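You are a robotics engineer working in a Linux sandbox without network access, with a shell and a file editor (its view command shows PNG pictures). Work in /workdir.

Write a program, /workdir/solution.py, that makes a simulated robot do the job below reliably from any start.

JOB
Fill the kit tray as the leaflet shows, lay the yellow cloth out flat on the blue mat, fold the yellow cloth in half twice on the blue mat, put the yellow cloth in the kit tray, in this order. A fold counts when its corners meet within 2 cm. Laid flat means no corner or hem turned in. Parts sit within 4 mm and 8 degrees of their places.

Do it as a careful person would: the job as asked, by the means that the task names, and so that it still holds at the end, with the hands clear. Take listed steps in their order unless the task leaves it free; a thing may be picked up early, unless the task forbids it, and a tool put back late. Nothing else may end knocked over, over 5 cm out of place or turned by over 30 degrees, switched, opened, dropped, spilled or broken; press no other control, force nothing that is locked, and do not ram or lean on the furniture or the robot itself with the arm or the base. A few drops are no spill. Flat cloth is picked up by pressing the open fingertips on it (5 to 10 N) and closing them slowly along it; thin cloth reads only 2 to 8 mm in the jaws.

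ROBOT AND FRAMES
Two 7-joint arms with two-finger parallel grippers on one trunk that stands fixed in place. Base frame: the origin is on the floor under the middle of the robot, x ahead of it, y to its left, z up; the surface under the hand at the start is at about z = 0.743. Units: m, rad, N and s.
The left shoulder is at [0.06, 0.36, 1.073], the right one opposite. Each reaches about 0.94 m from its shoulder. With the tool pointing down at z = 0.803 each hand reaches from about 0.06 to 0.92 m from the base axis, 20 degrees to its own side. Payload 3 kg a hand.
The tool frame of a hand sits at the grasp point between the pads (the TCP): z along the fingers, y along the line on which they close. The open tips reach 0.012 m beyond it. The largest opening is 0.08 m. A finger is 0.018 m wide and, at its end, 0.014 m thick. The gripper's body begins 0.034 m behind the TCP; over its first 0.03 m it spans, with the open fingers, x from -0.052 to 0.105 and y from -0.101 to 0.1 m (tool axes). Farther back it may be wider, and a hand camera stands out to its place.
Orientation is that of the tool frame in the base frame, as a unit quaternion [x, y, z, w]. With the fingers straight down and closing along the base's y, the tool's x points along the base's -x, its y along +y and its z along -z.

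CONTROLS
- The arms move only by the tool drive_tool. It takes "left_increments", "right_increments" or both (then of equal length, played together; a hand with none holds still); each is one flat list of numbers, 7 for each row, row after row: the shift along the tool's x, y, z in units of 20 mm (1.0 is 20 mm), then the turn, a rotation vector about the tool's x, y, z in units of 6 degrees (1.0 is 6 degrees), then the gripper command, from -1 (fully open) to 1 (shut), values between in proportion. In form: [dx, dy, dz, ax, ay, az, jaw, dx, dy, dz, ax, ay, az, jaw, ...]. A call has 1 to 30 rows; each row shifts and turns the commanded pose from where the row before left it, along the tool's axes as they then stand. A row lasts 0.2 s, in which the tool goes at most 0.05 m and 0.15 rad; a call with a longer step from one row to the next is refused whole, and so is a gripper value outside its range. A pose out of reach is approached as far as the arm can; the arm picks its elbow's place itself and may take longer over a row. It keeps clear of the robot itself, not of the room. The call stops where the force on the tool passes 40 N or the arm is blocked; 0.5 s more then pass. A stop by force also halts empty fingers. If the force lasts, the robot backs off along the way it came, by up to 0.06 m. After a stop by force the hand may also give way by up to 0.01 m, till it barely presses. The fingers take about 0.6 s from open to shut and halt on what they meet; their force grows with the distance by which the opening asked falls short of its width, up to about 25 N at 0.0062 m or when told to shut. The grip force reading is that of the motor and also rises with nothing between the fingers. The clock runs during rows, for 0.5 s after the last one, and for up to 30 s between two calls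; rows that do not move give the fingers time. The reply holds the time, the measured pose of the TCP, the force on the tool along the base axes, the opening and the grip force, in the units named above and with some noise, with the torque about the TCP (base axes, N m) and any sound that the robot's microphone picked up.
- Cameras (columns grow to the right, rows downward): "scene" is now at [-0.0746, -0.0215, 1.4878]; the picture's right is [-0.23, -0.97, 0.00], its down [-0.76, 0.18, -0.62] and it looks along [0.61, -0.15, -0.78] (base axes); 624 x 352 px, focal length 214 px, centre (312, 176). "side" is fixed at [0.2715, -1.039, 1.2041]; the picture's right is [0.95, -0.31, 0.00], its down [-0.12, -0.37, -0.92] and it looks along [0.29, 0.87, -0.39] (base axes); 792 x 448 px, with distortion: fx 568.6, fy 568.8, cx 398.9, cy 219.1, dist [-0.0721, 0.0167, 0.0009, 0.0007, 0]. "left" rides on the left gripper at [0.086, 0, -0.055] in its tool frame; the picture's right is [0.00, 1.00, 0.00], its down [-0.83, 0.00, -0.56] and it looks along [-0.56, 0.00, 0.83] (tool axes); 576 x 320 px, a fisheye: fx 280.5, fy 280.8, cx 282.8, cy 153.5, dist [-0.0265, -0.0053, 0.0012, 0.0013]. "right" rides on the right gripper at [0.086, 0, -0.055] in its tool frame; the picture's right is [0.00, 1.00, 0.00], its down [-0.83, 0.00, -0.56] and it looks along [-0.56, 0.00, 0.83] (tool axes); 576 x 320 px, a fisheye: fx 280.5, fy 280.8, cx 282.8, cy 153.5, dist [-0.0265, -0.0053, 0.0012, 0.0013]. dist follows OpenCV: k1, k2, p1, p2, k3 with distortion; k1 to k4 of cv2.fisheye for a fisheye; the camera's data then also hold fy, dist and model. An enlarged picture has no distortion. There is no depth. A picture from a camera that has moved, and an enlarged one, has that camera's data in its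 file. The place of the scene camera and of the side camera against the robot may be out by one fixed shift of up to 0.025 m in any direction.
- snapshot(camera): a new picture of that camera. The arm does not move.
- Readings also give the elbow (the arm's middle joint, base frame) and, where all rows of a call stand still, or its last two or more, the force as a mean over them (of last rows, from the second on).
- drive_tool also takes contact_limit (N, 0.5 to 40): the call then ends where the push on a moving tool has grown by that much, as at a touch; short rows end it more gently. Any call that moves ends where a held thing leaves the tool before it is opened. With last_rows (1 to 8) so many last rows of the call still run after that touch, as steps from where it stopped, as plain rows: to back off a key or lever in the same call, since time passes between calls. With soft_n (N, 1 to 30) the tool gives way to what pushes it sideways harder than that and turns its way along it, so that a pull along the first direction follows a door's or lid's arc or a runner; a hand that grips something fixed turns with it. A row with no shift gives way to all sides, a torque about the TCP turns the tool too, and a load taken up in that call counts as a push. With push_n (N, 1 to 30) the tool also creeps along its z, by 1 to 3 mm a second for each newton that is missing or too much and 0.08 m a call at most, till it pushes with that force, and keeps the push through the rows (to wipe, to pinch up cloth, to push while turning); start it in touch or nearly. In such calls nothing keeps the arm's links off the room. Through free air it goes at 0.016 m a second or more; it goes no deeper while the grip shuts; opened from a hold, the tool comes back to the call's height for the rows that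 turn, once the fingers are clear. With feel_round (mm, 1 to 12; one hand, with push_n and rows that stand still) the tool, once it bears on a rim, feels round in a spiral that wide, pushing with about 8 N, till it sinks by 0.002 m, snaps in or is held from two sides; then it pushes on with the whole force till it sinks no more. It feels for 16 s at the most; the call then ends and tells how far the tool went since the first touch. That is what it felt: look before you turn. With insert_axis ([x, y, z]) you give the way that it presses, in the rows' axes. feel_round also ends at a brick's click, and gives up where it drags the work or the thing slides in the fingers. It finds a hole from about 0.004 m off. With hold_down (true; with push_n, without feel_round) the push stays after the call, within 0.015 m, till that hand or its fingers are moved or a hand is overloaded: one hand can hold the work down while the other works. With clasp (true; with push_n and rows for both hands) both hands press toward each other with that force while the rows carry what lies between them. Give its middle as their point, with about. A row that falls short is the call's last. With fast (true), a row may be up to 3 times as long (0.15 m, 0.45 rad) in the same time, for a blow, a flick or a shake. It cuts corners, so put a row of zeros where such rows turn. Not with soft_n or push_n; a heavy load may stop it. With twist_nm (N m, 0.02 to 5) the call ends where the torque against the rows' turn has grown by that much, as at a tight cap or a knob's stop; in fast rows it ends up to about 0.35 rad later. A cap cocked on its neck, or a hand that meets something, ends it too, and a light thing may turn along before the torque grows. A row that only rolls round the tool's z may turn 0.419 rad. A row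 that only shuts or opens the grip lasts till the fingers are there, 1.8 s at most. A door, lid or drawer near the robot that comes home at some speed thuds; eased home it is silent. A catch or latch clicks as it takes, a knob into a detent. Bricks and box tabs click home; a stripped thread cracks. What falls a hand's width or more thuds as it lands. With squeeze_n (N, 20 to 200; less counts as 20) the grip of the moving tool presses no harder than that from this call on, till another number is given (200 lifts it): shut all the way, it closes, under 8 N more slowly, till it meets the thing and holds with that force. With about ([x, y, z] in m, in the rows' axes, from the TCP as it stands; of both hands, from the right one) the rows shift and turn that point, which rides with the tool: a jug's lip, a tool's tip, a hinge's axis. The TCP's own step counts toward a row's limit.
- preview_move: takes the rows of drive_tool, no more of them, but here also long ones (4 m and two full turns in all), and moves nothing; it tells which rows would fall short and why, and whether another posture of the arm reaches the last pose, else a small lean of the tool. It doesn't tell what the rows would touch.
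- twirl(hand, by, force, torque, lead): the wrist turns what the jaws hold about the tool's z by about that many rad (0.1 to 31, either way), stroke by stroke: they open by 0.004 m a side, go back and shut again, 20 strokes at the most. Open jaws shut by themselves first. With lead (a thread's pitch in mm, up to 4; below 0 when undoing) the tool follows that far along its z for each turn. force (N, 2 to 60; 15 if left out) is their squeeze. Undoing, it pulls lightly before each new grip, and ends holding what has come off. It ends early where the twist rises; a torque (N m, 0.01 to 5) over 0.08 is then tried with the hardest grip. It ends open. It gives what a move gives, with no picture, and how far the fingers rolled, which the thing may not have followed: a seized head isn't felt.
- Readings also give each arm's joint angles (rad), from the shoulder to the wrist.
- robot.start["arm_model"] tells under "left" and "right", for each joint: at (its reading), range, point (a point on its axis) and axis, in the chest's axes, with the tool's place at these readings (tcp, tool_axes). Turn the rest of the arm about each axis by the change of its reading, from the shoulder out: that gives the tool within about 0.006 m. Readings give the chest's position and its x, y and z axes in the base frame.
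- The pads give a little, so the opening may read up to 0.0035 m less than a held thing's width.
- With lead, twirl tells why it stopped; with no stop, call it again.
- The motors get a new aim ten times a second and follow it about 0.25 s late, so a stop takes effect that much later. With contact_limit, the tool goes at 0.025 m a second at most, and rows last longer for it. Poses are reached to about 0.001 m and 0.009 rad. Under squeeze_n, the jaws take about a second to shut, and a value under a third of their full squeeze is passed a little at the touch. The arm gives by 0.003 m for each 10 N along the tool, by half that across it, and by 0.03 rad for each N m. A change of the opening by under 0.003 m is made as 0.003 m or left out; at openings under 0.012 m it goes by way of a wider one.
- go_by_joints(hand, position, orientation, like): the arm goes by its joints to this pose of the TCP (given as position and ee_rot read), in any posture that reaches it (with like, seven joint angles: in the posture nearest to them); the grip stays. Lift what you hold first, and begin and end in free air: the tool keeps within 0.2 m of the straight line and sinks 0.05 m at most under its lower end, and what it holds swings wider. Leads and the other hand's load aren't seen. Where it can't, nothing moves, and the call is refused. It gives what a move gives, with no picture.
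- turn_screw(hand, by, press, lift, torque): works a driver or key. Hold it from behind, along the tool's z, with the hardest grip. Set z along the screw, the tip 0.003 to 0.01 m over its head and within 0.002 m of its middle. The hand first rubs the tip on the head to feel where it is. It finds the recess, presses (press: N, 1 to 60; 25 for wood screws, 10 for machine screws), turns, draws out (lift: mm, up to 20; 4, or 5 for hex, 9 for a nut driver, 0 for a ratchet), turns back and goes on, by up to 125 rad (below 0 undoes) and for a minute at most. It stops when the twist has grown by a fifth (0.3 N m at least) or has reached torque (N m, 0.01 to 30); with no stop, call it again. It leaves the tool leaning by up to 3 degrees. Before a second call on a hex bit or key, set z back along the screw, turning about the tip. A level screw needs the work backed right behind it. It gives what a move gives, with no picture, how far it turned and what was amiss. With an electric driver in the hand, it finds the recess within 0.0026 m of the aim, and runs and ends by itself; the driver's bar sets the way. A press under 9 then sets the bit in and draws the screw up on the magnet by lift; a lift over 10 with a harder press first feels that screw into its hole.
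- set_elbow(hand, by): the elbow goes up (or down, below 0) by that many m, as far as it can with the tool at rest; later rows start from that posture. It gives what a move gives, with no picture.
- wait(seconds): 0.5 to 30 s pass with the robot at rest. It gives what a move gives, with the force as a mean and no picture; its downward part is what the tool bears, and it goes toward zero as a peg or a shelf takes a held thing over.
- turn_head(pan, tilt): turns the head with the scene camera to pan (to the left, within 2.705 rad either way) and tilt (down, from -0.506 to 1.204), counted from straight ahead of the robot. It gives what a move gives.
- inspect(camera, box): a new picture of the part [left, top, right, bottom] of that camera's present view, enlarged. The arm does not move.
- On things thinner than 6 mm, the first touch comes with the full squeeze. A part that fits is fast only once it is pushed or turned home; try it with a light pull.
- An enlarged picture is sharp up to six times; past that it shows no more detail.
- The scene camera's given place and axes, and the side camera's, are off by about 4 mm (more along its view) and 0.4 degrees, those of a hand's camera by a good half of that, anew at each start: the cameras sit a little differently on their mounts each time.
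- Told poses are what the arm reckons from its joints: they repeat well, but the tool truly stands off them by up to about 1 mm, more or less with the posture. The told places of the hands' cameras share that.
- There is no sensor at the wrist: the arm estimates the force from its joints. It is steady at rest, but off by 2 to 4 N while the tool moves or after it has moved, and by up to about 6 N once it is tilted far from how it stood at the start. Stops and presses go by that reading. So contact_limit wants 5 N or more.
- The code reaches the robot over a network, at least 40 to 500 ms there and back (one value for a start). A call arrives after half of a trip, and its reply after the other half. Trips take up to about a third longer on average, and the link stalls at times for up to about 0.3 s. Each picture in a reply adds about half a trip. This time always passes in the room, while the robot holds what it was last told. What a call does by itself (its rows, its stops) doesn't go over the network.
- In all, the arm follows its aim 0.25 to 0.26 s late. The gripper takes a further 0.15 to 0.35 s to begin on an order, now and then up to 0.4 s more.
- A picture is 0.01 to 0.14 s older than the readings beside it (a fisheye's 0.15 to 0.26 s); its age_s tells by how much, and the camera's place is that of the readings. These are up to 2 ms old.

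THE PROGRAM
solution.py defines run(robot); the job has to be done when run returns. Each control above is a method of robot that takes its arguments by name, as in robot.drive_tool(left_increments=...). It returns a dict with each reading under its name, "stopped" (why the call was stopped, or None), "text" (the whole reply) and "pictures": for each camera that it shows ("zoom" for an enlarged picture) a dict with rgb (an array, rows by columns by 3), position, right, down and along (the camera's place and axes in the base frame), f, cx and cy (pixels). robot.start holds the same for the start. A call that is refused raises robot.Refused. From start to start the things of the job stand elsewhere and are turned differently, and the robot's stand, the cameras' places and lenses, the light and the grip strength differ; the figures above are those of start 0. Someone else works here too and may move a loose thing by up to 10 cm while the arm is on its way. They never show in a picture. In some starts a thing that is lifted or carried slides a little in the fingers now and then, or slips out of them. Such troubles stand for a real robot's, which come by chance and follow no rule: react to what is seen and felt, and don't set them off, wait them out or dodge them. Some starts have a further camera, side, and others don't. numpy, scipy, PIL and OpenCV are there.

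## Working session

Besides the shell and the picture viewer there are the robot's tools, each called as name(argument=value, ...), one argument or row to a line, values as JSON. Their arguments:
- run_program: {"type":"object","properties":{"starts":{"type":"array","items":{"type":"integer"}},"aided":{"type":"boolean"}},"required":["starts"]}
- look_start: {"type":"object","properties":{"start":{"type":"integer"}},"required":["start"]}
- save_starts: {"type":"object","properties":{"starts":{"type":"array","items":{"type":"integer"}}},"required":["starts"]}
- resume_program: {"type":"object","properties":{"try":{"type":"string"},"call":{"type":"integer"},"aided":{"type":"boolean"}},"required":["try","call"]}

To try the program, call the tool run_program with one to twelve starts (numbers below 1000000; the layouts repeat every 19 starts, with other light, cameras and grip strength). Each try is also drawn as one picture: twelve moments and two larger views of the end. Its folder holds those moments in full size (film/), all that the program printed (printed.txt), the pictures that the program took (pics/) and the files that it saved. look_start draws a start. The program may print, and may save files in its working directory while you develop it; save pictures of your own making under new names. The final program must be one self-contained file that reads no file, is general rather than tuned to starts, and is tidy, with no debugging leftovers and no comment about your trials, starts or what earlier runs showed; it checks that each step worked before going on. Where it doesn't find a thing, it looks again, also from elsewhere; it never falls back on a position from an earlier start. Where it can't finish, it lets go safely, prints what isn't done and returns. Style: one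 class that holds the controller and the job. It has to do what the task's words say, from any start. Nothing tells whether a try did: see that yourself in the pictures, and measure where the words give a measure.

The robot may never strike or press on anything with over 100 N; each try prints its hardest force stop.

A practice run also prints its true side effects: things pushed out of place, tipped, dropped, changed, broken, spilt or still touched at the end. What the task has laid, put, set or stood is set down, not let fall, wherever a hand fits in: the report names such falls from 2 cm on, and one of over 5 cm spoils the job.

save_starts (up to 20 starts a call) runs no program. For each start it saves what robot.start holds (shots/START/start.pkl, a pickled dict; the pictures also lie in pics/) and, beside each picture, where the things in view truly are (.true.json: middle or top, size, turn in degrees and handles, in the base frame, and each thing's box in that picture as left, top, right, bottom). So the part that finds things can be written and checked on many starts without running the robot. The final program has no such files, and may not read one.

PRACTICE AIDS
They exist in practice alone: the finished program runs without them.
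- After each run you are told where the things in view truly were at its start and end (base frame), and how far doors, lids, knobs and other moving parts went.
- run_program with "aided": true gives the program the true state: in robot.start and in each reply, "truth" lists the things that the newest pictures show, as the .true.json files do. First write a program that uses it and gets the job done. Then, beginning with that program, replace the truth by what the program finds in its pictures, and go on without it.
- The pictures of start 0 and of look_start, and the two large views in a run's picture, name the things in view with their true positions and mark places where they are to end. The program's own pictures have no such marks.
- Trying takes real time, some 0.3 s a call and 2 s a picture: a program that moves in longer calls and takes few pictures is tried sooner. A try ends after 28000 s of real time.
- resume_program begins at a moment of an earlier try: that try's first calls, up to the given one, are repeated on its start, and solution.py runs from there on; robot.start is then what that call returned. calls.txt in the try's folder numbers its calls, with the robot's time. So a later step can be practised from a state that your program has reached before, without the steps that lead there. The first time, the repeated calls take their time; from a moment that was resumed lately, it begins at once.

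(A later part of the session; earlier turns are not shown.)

```bash
cd /workdir; ls; ls dev; wc -l dev/*.py; cat dev/mk.sh; cat dev/job.py
```

```text
__pycache__
dev
pics
runs
shots
solution.py
start0
020_start0.png
020_start7.png
base.py
chook.py
chroma.py
cloth.py
crops.py
d1.py
d2.py
e1.py
e10.py
e11.py
e12.py
e13.py
e14.py
e15.py
e16.py
e17.py
e18.py
e2.py
e3.py
e4.py
e5.py
e6.py
e7.py
e8.py
e9.py
hook.py
job.py
last.sh
layouts.txt
m.png
m2.png
mk.sh
mont.py
rack.py
sheet.py
summ.py
t1.py
t2.py
tile.py
vw.sh
  237 dev/base.py
   38 dev/chook.py
   23 dev/chroma.py
  165 dev/cloth.py
   15 dev/crops.py
   11 dev/d1.py
    8 dev/d2.py
   27 dev/e1.py
   18 dev/e10.py
   16 dev/e11.py
   13 dev/e12.py
   19 dev/e13.py
   27 dev/e14.py
   13 dev/e15.py
   19 dev/e16.py
   14 dev/e17.py
   16 dev/e18.py
   16 dev/e2.py
   34 dev/e3.py
   21 dev/e4.py
   21 dev/e5.py
   16 dev/e6.py
   21 dev/e7.py
   19 dev/e8.py
   20 dev/e9.py
   50 dev/hook.py
  610 dev/job.py
   10 dev/mont.py
   23 dev/rack.py
   13 dev/sheet.py
   11 dev/summ.py
   16 dev/t1.py
   15 dev/t2.py
   14 dev/tile.py
 1609 total
cd /workdir/dev; cat job.py cloth.py hook.py chook.py $1.py > /workdir/solution.py; python3 -m py_compile /workdir/solution.py
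"""Fills the kit tray, lays the cloth flat, folds it twice and puts it in the tray."""
import cv2
import numpy as np
from scipy.spatial.transform import Rotation

HANDS = ('left', 'right')
SHOULDER = {'left': np.array([0.06, 0.36]), 'right': np.array([0.06, -0.36])}
EASY_YAW = {'left': -65, 'right': 50}
CAMERA_PLACE = np.array([0.086, 0.0, -0.055])
CAMERA_AXIS = np.array([-0.56, 0.0, 0.83])
CLOSE_BOX = (173, 43, 393, 263)
CLOTH_BOX = (110, 0, 456, 250)
CLOSE = 0.19
STRAIGHT_DOWN = -34
TIPS = 0.012

TABLE, MAT, TRAY_FLOOR, RACK, RIM, POST = 0.740, 0.743, 0.744, 0.762, 0.780, 0.778
FUSES = ('yellow', 'blue', 'red', 'green')
TAPE = 'purple'
PARTS = FUSES + (TAPE,)
MAT_SIDES, TRAY_SIDES = (0.42, 0.40), (0.308, 0.228)
CARRY, CARRY_STEP = 0.797, 0.025
SIDE = 0.30
CLOTH_TOP = MAT + 0.002
TOUCH = 0.7565
RELAY = np.array([-0.1, 0.08])
FUSE_RADIUS, FUSE_HEIGHT, FUSE_GRIP = 0.011, 0.050, 0.034
TAPE_RADIUS, TAPE_HEIGHT, TAPE_GRIP = 0.028, 0.019, 0.020

# hue, half range of the hue, least saturation; in pictures balanced on the table top
COLOURS = {'yellow': (45, 15, 0.54), 'red': (3, 16, 0.42), 'green': (128, 36, 0.30),
           'blue': (219, 22, 0.22), 'purple': (280, 28, 0.28)}
TABLE_COLOUR = np.array([1.0, 0.883, 0.68])


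class Job:
    """The controller of both arms, the picture analysis and the steps of the job."""

    def __init__(self, robot):
        self.robot = robot
        self.state = dict(robot.start)
        self.aim, self.opening = {}, {}
        for hand in HANDS:
            self.settle(hand, True)
            self.opening[hand] = self.width(hand) if self.width(hand) > 0.012 else 0.0
        self.gain = {hand: np.ones(3) for hand in HANDS}
        self.camera_shift = {hand: np.zeros(3) for hand in HANDS}
        self.mat = self.tray = None
        self.seats, self.parts, self.last_seen, self.mistaken, self.seated = {}, {}, {}, {}, []
        self.balanced, self.calibrated = dict.fromkeys(HANDS, False), dict.fromkeys(HANDS, False)

    # ------------------------------------------------------------------ geometry

    @staticmethod
    def unit(v):
        return v / np.maximum(np.linalg.norm(v, axis=-1, keepdims=True), 1e-9)

    @staticmethod
    def heading(angle):
        return np.array([np.cos(np.radians(angle)), np.sin(np.radians(angle))])

    @staticmethod
    def angle(v):
        return float(np.degrees(np.arctan2(v[1], v[0])))

    @staticmethod
    def nearest(angle, wanted, period=180):
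        """The angle, changed by whole periods, that lies nearest to the wanted one."""
        return wanted + (angle - wanted + period / 2) % period - period / 2

    @staticmethod
    def tool(yaw, pitch=0.0):
        """Fingers down; the camera's side faces against yaw, and pitch leans the wrist to that side."""
        return Rotation.from_euler('ZY', [yaw, -pitch], degrees=True) * Rotation.from_quat([0, 1, 0, 0])

    # ------------------------------------------------------------------ controller

    def call(self, name, **arguments):
        reply = getattr(self.robot, name)(**arguments)
        self.state.update(reply)
        return reply

    def position(self, hand):
        return np.array(self.state[hand + '_position'])

    def width(self, hand):
        return self.state[hand + '_gripper_width']

    def settle(self, hand, turned):
        """Takes the measured place as the commanded one, and the measured turn too if it has left the aim."""
        turn = Rotation.from_quat(self.state[hand + '_ee_rot'])
        if not turned and (turn * self.aim[hand][3].inv()).magnitude() < 0.025:
            self.aim[hand] = (self.position(hand), *self.aim[hand][1:])
            return
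        side, along = turn.apply([0, 1, 0]), turn.apply([0, 0, 1])
        yaw = self.nearest(self.angle(side) - 90, EASY_YAW[hand], 360)
        pitch = np.degrees(np.arctan2(along[:2] @ self.heading(yaw), -along[2]))
        self.aim[hand] = (self.position(hand), yaw, pitch, turn)

    def move(self, *legs, step=0.04, rest=0, **options):
        """Drives through the legs and tells whether the hands arrived.

        A leg gives each hand a dict with some of at, yaw, pitch and jaws, and may set its step or rows.
        """
        hands = [hand for hand in HANDS if any(hand in leg for leg in legs)]
        now = {h: np.r_[self.aim[h][0], self.aim[h][1:3], self.opening[h]] for h in hands}
        path = {hand: [] for hand in hands}
        for leg in legs:
            goal, rows = {}, 1
            for hand in hands:
                wish, old = leg.get(hand, {}), now[hand]
                goal[hand] = new = np.r_[wish.get('at', old[:3]), wish.get('yaw', old[3]),
                                         wish.get('pitch', old[4]), wish.get('jaws', old[5])]
                rows = max(rows, np.linalg.norm(new[:3] - old[:3]) / leg.get('step', step),
                           np.linalg.norm(new[3:5] - old[3:5]) / 8.0)
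            rows = leg.get('rows', int(np.ceil(rows - 1e-6)))
            for hand in hands:
                path[hand] += list(np.linspace(now[hand], goal[hand], rows + 1)[1:])
            now = goal
        for hand in hands:
            path[hand] += [now[hand]] * rest
        for first in range(0, len(path[hands[0]]), 30):
            rows = {hand + '_increments': self.increments(hand, path[hand][first:first + 30]) for hand in hands}
            reply = self.call('drive_tool', **rows, **options)
            stopped = reply['stopped'] or ''
            off = {hand: np.linalg.norm(self.position(hand) - self.aim[hand][0]) for hand in hands}
            for hand in hands:
                if stopped or off[hand] > 0.0012:
                    self.settle(hand, 'now the measured one' in stopped)
            if stopped or max(off.values()) > 0.012 and 'push_n' not in options:
                return False
        return True

    def reach(self, hand, **wish):
        """Moves one hand through free air and takes out what it is then still off."""
        self.move({hand: wish})
        for _ in range(2):
            off = np.linalg.norm(self.position(hand) - wish['at'])
            if off > 0.0007 and not self.state['stopped']:
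                self.settle(hand, False)
                self.move({hand: wish})
        return np.linalg.norm(self.position(hand) - wish['at']) < 0.003

    def increments(self, hand, poses):
        rows = []
        for pose in poses:
            at, _, _, turn = self.aim[hand]
            new = self.tool(pose[3], pose[4])
            rows += [*turn.inv().apply(pose[:3] - at) / 0.02, *(turn.inv() * new).as_rotvec() / np.radians(6),
                     np.clip(1 - pose[5] / 0.04, -1, 1)]
            self.aim[hand], self.opening[hand] = (pose[:3], pose[3], pose[4], new), pose[5]
        return [float(value) for value in rows]

    def raised(self, hand, z):
        """A leg's entry that takes the hand straight up to z, if it is lower."""
        at = self.aim[hand][0]
        return dict(at=[at[0], at[1], max(at[2], z)])

    def aside(self, hand):
        """A leg's entry for the place where a hand waits, out of the other one's way."""
        if hand == 'left':
            return dict(at=[0.40, 0.43, 1.15], yaw=0, pitch=0)
        return dict(at=[0.45, -0.45, 1.08], yaw=0, pitch=0)

    # ------------------------------------------------------------------ pictures

    def picture(self, hand, box=None):
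        if box is None:
            picture = dict(self.call('snapshot', camera=hand)['pictures'][hand])
        else:
            picture = dict(self.call('inspect', camera=hand, box=list(box))['pictures']['zoom'])
        picture['position'] = picture['position'] + self.aim[hand][3].apply(self.camera_shift[hand])
        picture['rgb'] = np.float32(picture['rgb'] * self.gain[hand])
        return picture

    def viewpoint(self, point, distance, yaw, pitch):
        """A leg's entry that has the hand's camera look at the point."""
        at = np.asarray(point) - self.tool(yaw, pitch).apply(CAMERA_PLACE + distance * CAMERA_AXIS)
        return dict(at=at, yaw=yaw, pitch=pitch)

    def balance(self, hand, picture):
        """Sets the camera's colour gains so that the table top has its usual colour."""
        hue, saturation, value = cv2.split(cv2.cvtColor(picture['rgb'], cv2.COLOR_RGB2HSV))
        table = (hue > 18) & (hue < 58) & (saturation > 0.15) & (saturation < 0.52) & (value > 45)
        if table.mean() > 0.03:
            gain = 150 * TABLE_COLOUR / np.median(picture['rgb'][table], axis=0)
            self.gain[hand] = self.gain[hand] * gain
            picture['rgb'] = np.float32(picture['rgb'] * gain)
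            self.balanced[hand] = True

    @staticmethod
    def project(picture, points):
        ray = np.asarray(points, float) - picture['position']
        x, y, z = ray @ picture['right'], ray @ picture['down'], ray @ picture['along']
        if picture.get('model') == 'fisheye':
            radius = np.hypot(x, y) + 1e-9
            angle = np.arctan2(radius, z)
            scale = angle * (1 + sum(k * angle ** (2 * i + 2) for i, k in enumerate(picture['dist']))) / radius
        else:
            scale = 1 / np.maximum(z, 1e-6)
        return np.stack([picture['cx'] + picture['f'] * x * scale,
                         picture['cy'] + picture.get('fy', picture['f']) * y * scale], -1)

    @staticmethod
    def grid(centre, half, cell):
        """The x and y of the cells of a square map."""
        steps = np.arange(-round(half / cell), round(half / cell) + 1) * cell
        return np.stack(np.meshgrid(centre[0] + steps, centre[1] + steps, indexing='ij'), -1)

    def plan(self, picture, grid, z, layer=None):
        """The picture, or a layer made of it, as a map of the level plane at z."""
        pixels = np.float32(self.project(picture, np.dstack([grid, np.full(grid.shape[:2], z)])))
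        return cv2.remap(picture['rgb'] if layer is None else layer, pixels - 0.5, None, cv2.INTER_LINEAR)

    @staticmethod
    def tint(rgb, colour):
        """From 0 to 1 for each pixel: how well it has the colour."""
        hue, saturation, value = cv2.split(cv2.cvtColor(cv2.GaussianBlur(rgb, (0, 0), 0.7), cv2.COLOR_RGB2HSV))
        if colour == 'grey':
            return np.clip((0.30 - saturation) / 0.14, 0, 1) * np.clip((value - 70) / 30, 0, 1)
        middle, spread, least = COLOURS[colour]
        off = np.abs((hue - middle + 180) % 360 - 180)
        return (np.clip(2.5 - 2 * off / spread, 0, 1) * np.clip(0.5 + (saturation - least) / 0.16, 0, 1)
                * np.clip((value - 15) / 20, 0, 1))

    @staticmethod
    def ring_mean(layer, cell, inner, outer):
        """The mean of the map over a ring round each cell."""
        n = int(outer / cell) + 1
        radius = np.hypot(*np.mgrid[-n:n + 1, -n:n + 1])
        kernel = np.clip(outer / cell + 0.5 - radius, 0, 1)
        if inner:
            kernel *= np.clip(radius - inner / cell + 0.5, 0, 1)
        return cv2.filter2D(layer, -1, np.float32(kernel / kernel.sum()))

    @staticmethod
    def peak(score, grid):
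        """The place and the height of the map's highest peak."""
        i, j = np.unravel_index(np.argmax(score), score.shape)
        near = np.s_[max(i - 4, 0):i + 5, max(j - 4, 0):j + 5]
        weight = np.clip(score[near] - (score[i, j] - 0.08), 0, None)
        return np.tensordot(weight, grid[near], 2) / weight.sum(), float(score[i, j])

    # ------------------------------------------------------------------ finding things

    def rectangle(self, picture, colour, z, sides):
        """The middle and the turn of the rectangle of this colour and size (along x, along y), or None."""
        grid = self.grid(picture['position'], 0.7, 0.002)
        mask = np.uint8(self.plan(picture, grid, z, self.tint(picture['rgb'], colour)) > 0.4)
        mask = cv2.morphologyEx(mask, cv2.MORPH_CLOSE, np.ones((3, 3), np.uint8))
        for contour in cv2.findContours(mask, cv2.RETR_EXTERNAL, cv2.CHAIN_APPROX_NONE)[0]:
            if cv2.contourArea(contour) * 0.002 ** 2 > 0.5 * sides[0] * sides[1]:
                middle, size, turn = cv2.minAreaRect(np.float32(grid[contour[:, 0, 1], contour[:, 0, 0]]))
                if np.abs(np.sort(size) - np.sort(sides)).max() < 0.03:
                    return np.array(middle), self.nearest(turn, 0, 90)
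        return None

    def fuse_score(self, picture, colour, grid, floor):
        """How well a fuse of this colour, standing on the floor at each cell, fits the picture."""
        cell = grid[1, 0, 0] - grid[0, 0, 0]
        tint = self.tint(picture['rgb'], colour)
        levels = [self.plan(picture, grid, floor + height, tint) for height in (0.020, 0.028, 0.036)]
        body = np.min([self.ring_mean(level, cell, 0.005, 0.009) for level in levels], axis=0)
        around = self.ring_mean(levels[1], cell, 0.02, 0.026)
        grey = self.plan(picture, grid, floor + FUSE_HEIGHT, self.tint(picture['rgb'], 'grey'))
        top = self.plan(picture, grid, floor + FUSE_HEIGHT, tint)
        tip = self.ring_mean(grey * (1 - top), cell, 0, 0.004) - 0.5 * self.ring_mean(grey, cell, 0.006, 0.009)
        return body * (0.45 * (1 - around) + 0.8 * np.clip(tip, 0, 1))

    def lying_fuse(self, picture, colour, grid, floor, free=True):
        """The middle, the score and the tip's direction of the best fit of a fuse that lies on its side."""
        cell = grid[1, 0, 0] - grid[0, 0, 0]
        vivid = self.tint(picture['rgb'], colour) * np.clip(np.ptp(picture['rgb'], axis=2) / 90, 0, 1.2)
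        vivid, grey = (self.plan(picture, grid, floor + FUSE_RADIUS, layer)
                       for layer in (vivid, self.tint(picture['rgb'], 'grey')))
        offsets = self.grid((0, 0), 0.036, cell)
        scores = []
        for direction in range(0, 360, 10):
            along, across = offsets @ self.heading(direction), np.abs(offsets @ self.heading(direction + 90))

            def mean(layer, start, end, inner, outer):
< truncated lines 368-408 >
....82))
        self.move({hand: self.raised(hand, 0.9)}, {hand: dict(view, jaws=0.08)}, step=0.05, rest=2)
        picture = self.picture(hand, box)
        if not self.balanced[hand]:
            self.balance(hand, picture)
        return picture

    def close_look(self, hand, point, yaw, pitch, **jaws):
        """An enlarged picture of the point from near by."""
        view = dict(self.viewpoint(point, CLOSE, yaw, pitch), **jaws)
        legs = [{hand: self.raised(hand, 0.85)}]
        if abs(yaw - self.aim[hand][1]) > 45 and min(pitch, self.aim[hand][2]) < -10:
            legs += [{hand: dict(pitch=0)}, {hand: dict(view, pitch=0)}]
        self.move(*legs, {hand: view}, rest=2)
        return self.picture(hand, CLOSE_BOX)

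    def find_rectangle(self, colour, z, sides, spots):
        """Looks from above one spot after the other till the whole rectangle is seen."""
        for spot in spots:
            for _ in range(2):
                picture = self.overview('right', spot)
                found = self.rectangle(picture, colour, z, sides)
                if found is not None and np.linalg.norm(found[0] - spot) < 0.12:
                    return found
                grid = self.grid(spot, 0.45, 0.005)
                share = self.ring_mean(self.plan(picture, grid, z, self.tint(picture['rgb'], colour)), 0.005, 0, 0.15)
                middle, score = self.peak(share, grid)
                if score < 0.4:
                    break
                spot = middle if found is None else found[0]
        raise LookupError(f'nothing {colour} of {sides[0]} by {sides[1]} m is to be seen')

    def find_mat(self):
        spots = [(0.58, -0.07), (0.45, -0.2), (0.65, 0.05)]
        if self.mat is not None:
            spots.insert(0, self.mat)
        self.mat, _ = self.find_rectangle('blue', MAT, MAT_SIDES, np.array(spots))

    def find_tray(self):
        first = self.mat + [0, -0.35] if self.tray is None else self.tray
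        spots = np.array([first, (0.55, -0.4), (0.45, -0.55), (0.6, -0.25)])
        self.tray, self.tray_turn = self.find_rectangle('red', RIM, TRAY_SIDES, spots)

    def calibrate(self, hand, point, score, yaw):
        """Corrects the camera's place by what it sees of one thing from two opposite sides."""
        seen = []
        for side in (yaw - 180, yaw):
            picture = self.close_look(hand, point, side, STRAIGHT_DOWN)
            grid = self.grid(point, 0.02, 0.0005)
            seen.append(self.peak(score(picture, grid), grid))
        error = (seen[1][0] - seen[0][0]) / 2
        if min(seen[0][1], seen[1][1]) > 0.3 and np.linalg.norm(error) < 0.008 and abs(self.aim[hand][1] - yaw) < 5:
            self.camera_shift[hand] = self.camera_shift[hand] - self.aim[hand][3].inv().apply([*error, 0])
            self.calibrated[hand] = True

    def find_seats(self):
        """Finds the tray, and in it the four rings and the post."""
        for _ in range(3):
            self.find_tray()
            picture = self.picture('right', (143, 33, 423, 313))
            grid = self.grid(self.tray, 0.17, 0.001)
            found = {c: self.peak(self.seat_score(picture, c, grid), grid) for c in PARTS}
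            self.seats.update({c: spot for c, (spot, score) in found.items() if score > 0.3})
            if len(self.seats) == len(PARTS):
                break
        else:
            raise LookupError('the rings and the post of the tray are not to be seen')
        if not self.calibrated['right']:
            self.calibrate('right', [*self.seats['yellow'], RACK],
                           lambda picture, grid: self.seat_score(picture, 'yellow', grid), 90)

    def find_parts(self, hand, spot, wanted):
        """Notes the loose parts, and the cloth, that are seen from above the spot."""
        picture = self.overview(hand, spot, (123, 0, 443, 300))
        grid = self.grid(spot, 0.3, 0.001)
        coarse = grid[::5, ::5]
        self.cloth_cells = coarse[self.plan(picture, coarse, 0.76, self.tint(picture['rgb'], 'yellow')) > 0.5]
        for colour in PARTS[len(self.seated):]:
            free = np.ones(grid.shape[:2], bool)
            for place in [*self.seats.values(), *self.mistaken.get(colour, [])]:
                free &= np.linalg.norm(grid - place, axis=-1) > 0.02
            place, score = self.peak(self.part_score(picture, colour, grid, TABLE + 0.001) * free, grid)
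            if score < 0.55 and colour == wanted != TAPE:
                middle, fit, _ = self.lying_fuse(picture, colour, grid[::2, ::2], TABLE, free[::2, ::2])
                if fit > score:
                    place, score = middle, fit
            if score > (0.35 if colour == wanted else 0.55):
                self.parts[colour] = place

    def floor(self, spot):
        """The height of what a thing at this spot stands on."""
        if np.all(np.abs(spot - self.tray) < np.array(TRAY_SIDES) / 2):
            return TRAY_FLOOR
        return MAT if np.all(np.abs(spot - self.mat) < np.array(MAT_SIDES) / 2) else TABLE

    # ------------------------------------------------------------------ the kit

    def use(self, hand):
        """Takes the other hand out of the way."""
        other = HANDS[hand == 'left']
        if np.linalg.norm(self.aim[other][0] - self.aside(other)['at']) > 0.02:
            self.move({other: self.raised(other, 0.9)}, {other: self.aside(other)}, step=0.05)

    def fill_tray(self):
        self.find_seats()
        for colour in PARTS:
            if not any(self.advance(colour) for _ in range(16)):
                raise LookupError(f'the {colour} part could not be put in its place')
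            self.seated.append(colour)

    def advance(self, colour):
        """Takes the part one step toward its seat, and tells whether it now sits there."""
        if not self.search(colour):
            self.mistaken.clear()
            return False
        hand = 'right' if np.linalg.norm(self.parts[colour] - SHOULDER['right']) < 0.74 else 'left'
        self.use(hand)
        spot, direction = self.locate(hand, colour)
        if spot is None:
            return False
        if direction is not None:
            if hand == 'right' and np.linalg.norm(spot - self.mat - RELAY) < 0.08 and 55 < direction < 125:
                self.stand_up(colour, spot, direction)
            else:
                self.lay_ready(hand, colour, spot, direction)
        elif self.pick(hand, colour, spot):
            if hand == 'right':
                return self.insert(colour) and self.is_seated(colour)
            self.set_down(hand, colour, TAPE_GRIP if colour == TAPE else FUSE_GRIP)
        return False

    def search(self, colour):
        """Looks for a part where it was last, then over the whole table."""
        spots = [self.mat + offset for offset in ((-0.08, 0.36), (0, 0), (0, -0.35), (0.1, 0.45), (-0.18, 0.2))]
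        if colour in self.last_seen:
            spots.insert(0, self.last_seen[colour])
        for spot in spots:
            if colour not in self.parts:
                spot = np.clip(spot, [0.35, -0.55], [0.7, self.mat[1] + 0.5])
                hand = 'left' if spot[1] > self.mat[1] + 0.15 else 'right'
                self.use(hand)
                self.find_parts(hand, spot, colour)
        return colour in self.parts

    def free_yaw(self, hand, colour):
        """The turn of the hand that keeps the open fingers farthest from the part's neighbours."""
        spot = self.parts[colour]
        others = [place for c, place in self.parts.items() if c not in (colour, TAPE)]
        cloth = self.cloth_cells[np.linalg.norm(self.cloth_cells - spot, axis=1) > 0.018]
        best = self.angle(spot - SHOULDER[hand]) + (0 if hand == 'left' else 20)

        def room(yaw):
            fingers = spot + np.outer([-0.045, -0.03, 0.03, 0.045], self.heading(yaw + 90))
            gaps = [np.linalg.norm(fingers - place, axis=1).min() - FUSE_RADIUS for place in others]
            if len(cloth):
                gaps.append(np.linalg.norm(fingers[:, None] - cloth, axis=2).min() + 0.005)
            if self.floor(spot) == TRAY_FLOOR:
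                gaps.append((np.array(TRAY_SIDES) / 2 - np.abs(fingers - self.tray)).min())
            return min(gaps + [0.035]) - 1e-5 * abs(yaw - best)

        return max(best + np.arange(-90, 90, 10), key=room)

    def locate(self, hand, colour):
        """Looks at the part from just above: its place or None, and for a fallen fuse its tip's direction."""
        yaw = self.free_yaw(hand, colour)
        spot = self.last_seen[colour] = self.parts.pop(colour)
        for _ in range(3):
            floor = self.floor(spot)
            height = TAPE_HEIGHT if colour == TAPE else FUSE_HEIGHT
            picture = self.close_look(hand, [*spot, floor + height], yaw, 0, jaws=0.08)
            grid = self.grid(spot, 0.06, 0.0005)
            seen, score = self.peak(self.part_score(picture, colour, grid, floor), grid)
            if score < 0.85 and colour != TAPE:
                picture = self.close_look(hand, [*spot, floor + 0.03], yaw, self.steepest(hand, spot, 0.64, 0.8))
                middle, fit, direction = self.lying_fuse(picture, colour, self.grid(spot, 0.06, 0.001), floor)
                seen, score = self.peak(self.part_score(picture, colour, grid, floor), grid)
                if fit > max(score, 0.5):
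                    return middle, direction
            if score < 0.45:
                break
            if np.linalg.norm(seen - spot) < 0.015:
                return seen, None
            spot = seen
        self.mistaken.setdefault(colour, []).append(spot)
        return None, None

    def holds(self, hand, colour):
        """Whether the part is in the jaws; if not, the place is noted for the search."""
        diameter = 2 * (TAPE_RADIUS if colour == TAPE else FUSE_RADIUS)
        if self.opening[hand] == 0 and diameter - 0.006 < self.width(hand) < diameter + 0.004:
            return True
        self.last_seen[colour] = self.position(hand)[:2]
        self.mistaken.clear()
        return False

    def let_go(self, hand, jaws):
        self.move({hand: dict(jaws=jaws)}, rest=1)
        self.move({hand: self.raised(hand, 0.86)}, step=0.02)

    def take(self, hand, colour, at, **pose):
        """Comes down on a part, grips it and lifts it."""
        jaws = 0.08 if colour == TAPE else 0.044
        if (self.reach(hand, at=np.add(at, [0, 0, 0.042]), jaws=jaws, **pose)
                and self.move({hand: dict(at=at)}, step=0.005, contact_limit=9)):
            self.move({hand: dict(jaws=0.0)}, rest=2)
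        if self.holds(hand, colour):
            self.move({hand: self.raised(hand, at[2] + CARRY - TABLE)}, step=0.02)
        if self.holds(hand, colour):
            return True
        self.let_go(hand, jaws)
        return False

    def pick(self, hand, colour, spot):
        return self.take(hand, colour, [*spot, self.floor(spot) + (TAPE_GRIP if colour == TAPE else FUSE_GRIP)], pitch=0)

    def set_down(self, hand, colour, grip, **pose):
        """Puts the held part on the mat, where both hands can take it."""
        spots = [self.mat + RELAY + offset for offset in ((0, 0), (0, -0.07), (0.06, -0.03))]
        spot = max(spots, key=lambda s: min([0.09] + [np.linalg.norm(s - p) for p in self.parts.values()]))
        self.move({hand: dict(at=[*spot, CARRY + grip], **pose)}, step=CARRY_STEP)
        if self.holds(hand, colour):
            self.move({hand: dict(at=[*spot, MAT + grip + 0.02])})
            self.move({hand: dict(at=[*spot, MAT + grip - 0.003])}, step=0.003, contact_limit=6)
            self.parts[colour] = spot
        self.let_go(hand, 0.08 if colour == TAPE else 0.044)

    def lay_ready(self, hand, colour, middle, direction):
        """Lays a fallen fuse on the mat with its tip to the left, ready to be stood up."""
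        turn = self.nearest(90 - direction, 0, 360)
        yaw = self.nearest(direction, EASY_YAW[hand] - turn / 2)
        if self.take(hand, colour, [*middle, self.floor(middle) + 0.015], yaw=yaw, pitch=0):
            self.set_down(hand, colour, 0.015, yaw=yaw + turn)

    def stand_up(self, colour, middle, direction):
        """Grips a fallen fuse with the hand leaning over its tip, and leans the hand the other way."""
        if self.take('right', colour, [*middle + 0.009 * self.heading(direction), MAT + 0.017], yaw=direction, pitch=-42):
            self.set_down('right', colour, 0.037, pitch=35)

    def insert(self, colour):
        """Carries the held part to the rack and puts it in its ring or over the post."""
        hand, tape = 'right', colour == TAPE
        grip = TAPE_GRIP if tape else FUSE_GRIP
        self.move({hand: dict(at=[*self.mat + [0, -0.1], CARRY + grip], yaw=90)}, step=CARRY_STEP)
        for _ in range(3):
            if not self.holds(hand, colour):
                return False
            seat = self.seats[colour]
            picture = self.close_look(hand, [*seat + [0, 0.02], POST if tape else RACK], 90, STRAIGHT_DOWN)
            if not self.holds(hand, colour):
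                return False
            grid = self.grid(seat, 0.015, 0.0005)
            seat, score = self.peak(self.seat_score(picture, colour, grid), grid)
            if score < 0.3:
                self.set_down(hand, colour, grip)
                self.find_seats()
                return False
            self.seats[colour] = seat
            self.move({hand: dict(at=[*seat, RACK + grip + 0.04], pitch=0)})
            if not self.holds(hand, colour):
                return False
            if self.lower_tape(seat) if tape else self.lower_fuse(seat):
                self.let_go(hand, 0.066 if tape else 0.032)
                self.last_seen[colour] = seat
                return True
            self.move({hand: self.raised(hand, 0.84)}, step=0.02)
        self.set_down(hand, colour, grip)
        return False

    def lower_fuse(self, seat):
        hand, home = 'right', TRAY_FLOOR + FUSE_GRIP
        self.reach(hand, at=[*seat, home + 0.035])
        self.move({hand: dict(at=[*seat, home - 0.002])}, step=0.003, contact_limit=6)
        if self.position(hand)[2] > home + 0.011:
            self.move({hand: {}, 'rows': 10}, push_n=9, feel_round=5)
        return self.position(hand)[2] < home + 0.012

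    def lower_tape(self, seat):
        hand, lowest = 'right', RIM + TIPS + 0.0015
        self.reach(hand, at=[*seat, lowest + 0.02])
        self.move({hand: dict(at=[*seat, lowest])}, step=0.003, contact_limit=6)
        return self.position(hand)[2] < lowest + 0.002

    def is_seated(self, colour):
        floor, height = (RACK, TAPE_HEIGHT) if colour == TAPE else (TRAY_FLOOR, FUSE_HEIGHT)
        seat = self.seats[colour]
        picture = self.close_look('right', [*seat, floor + height], 0, 0, jaws=0.08)
        grid = self.grid(seat, 0.03, 0.0005)
        spot, score = self.peak(self.part_score(picture, colour, grid, floor), grid)
        return score > 0.35 and np.linalg.norm(spot - seat) < 0.009
```

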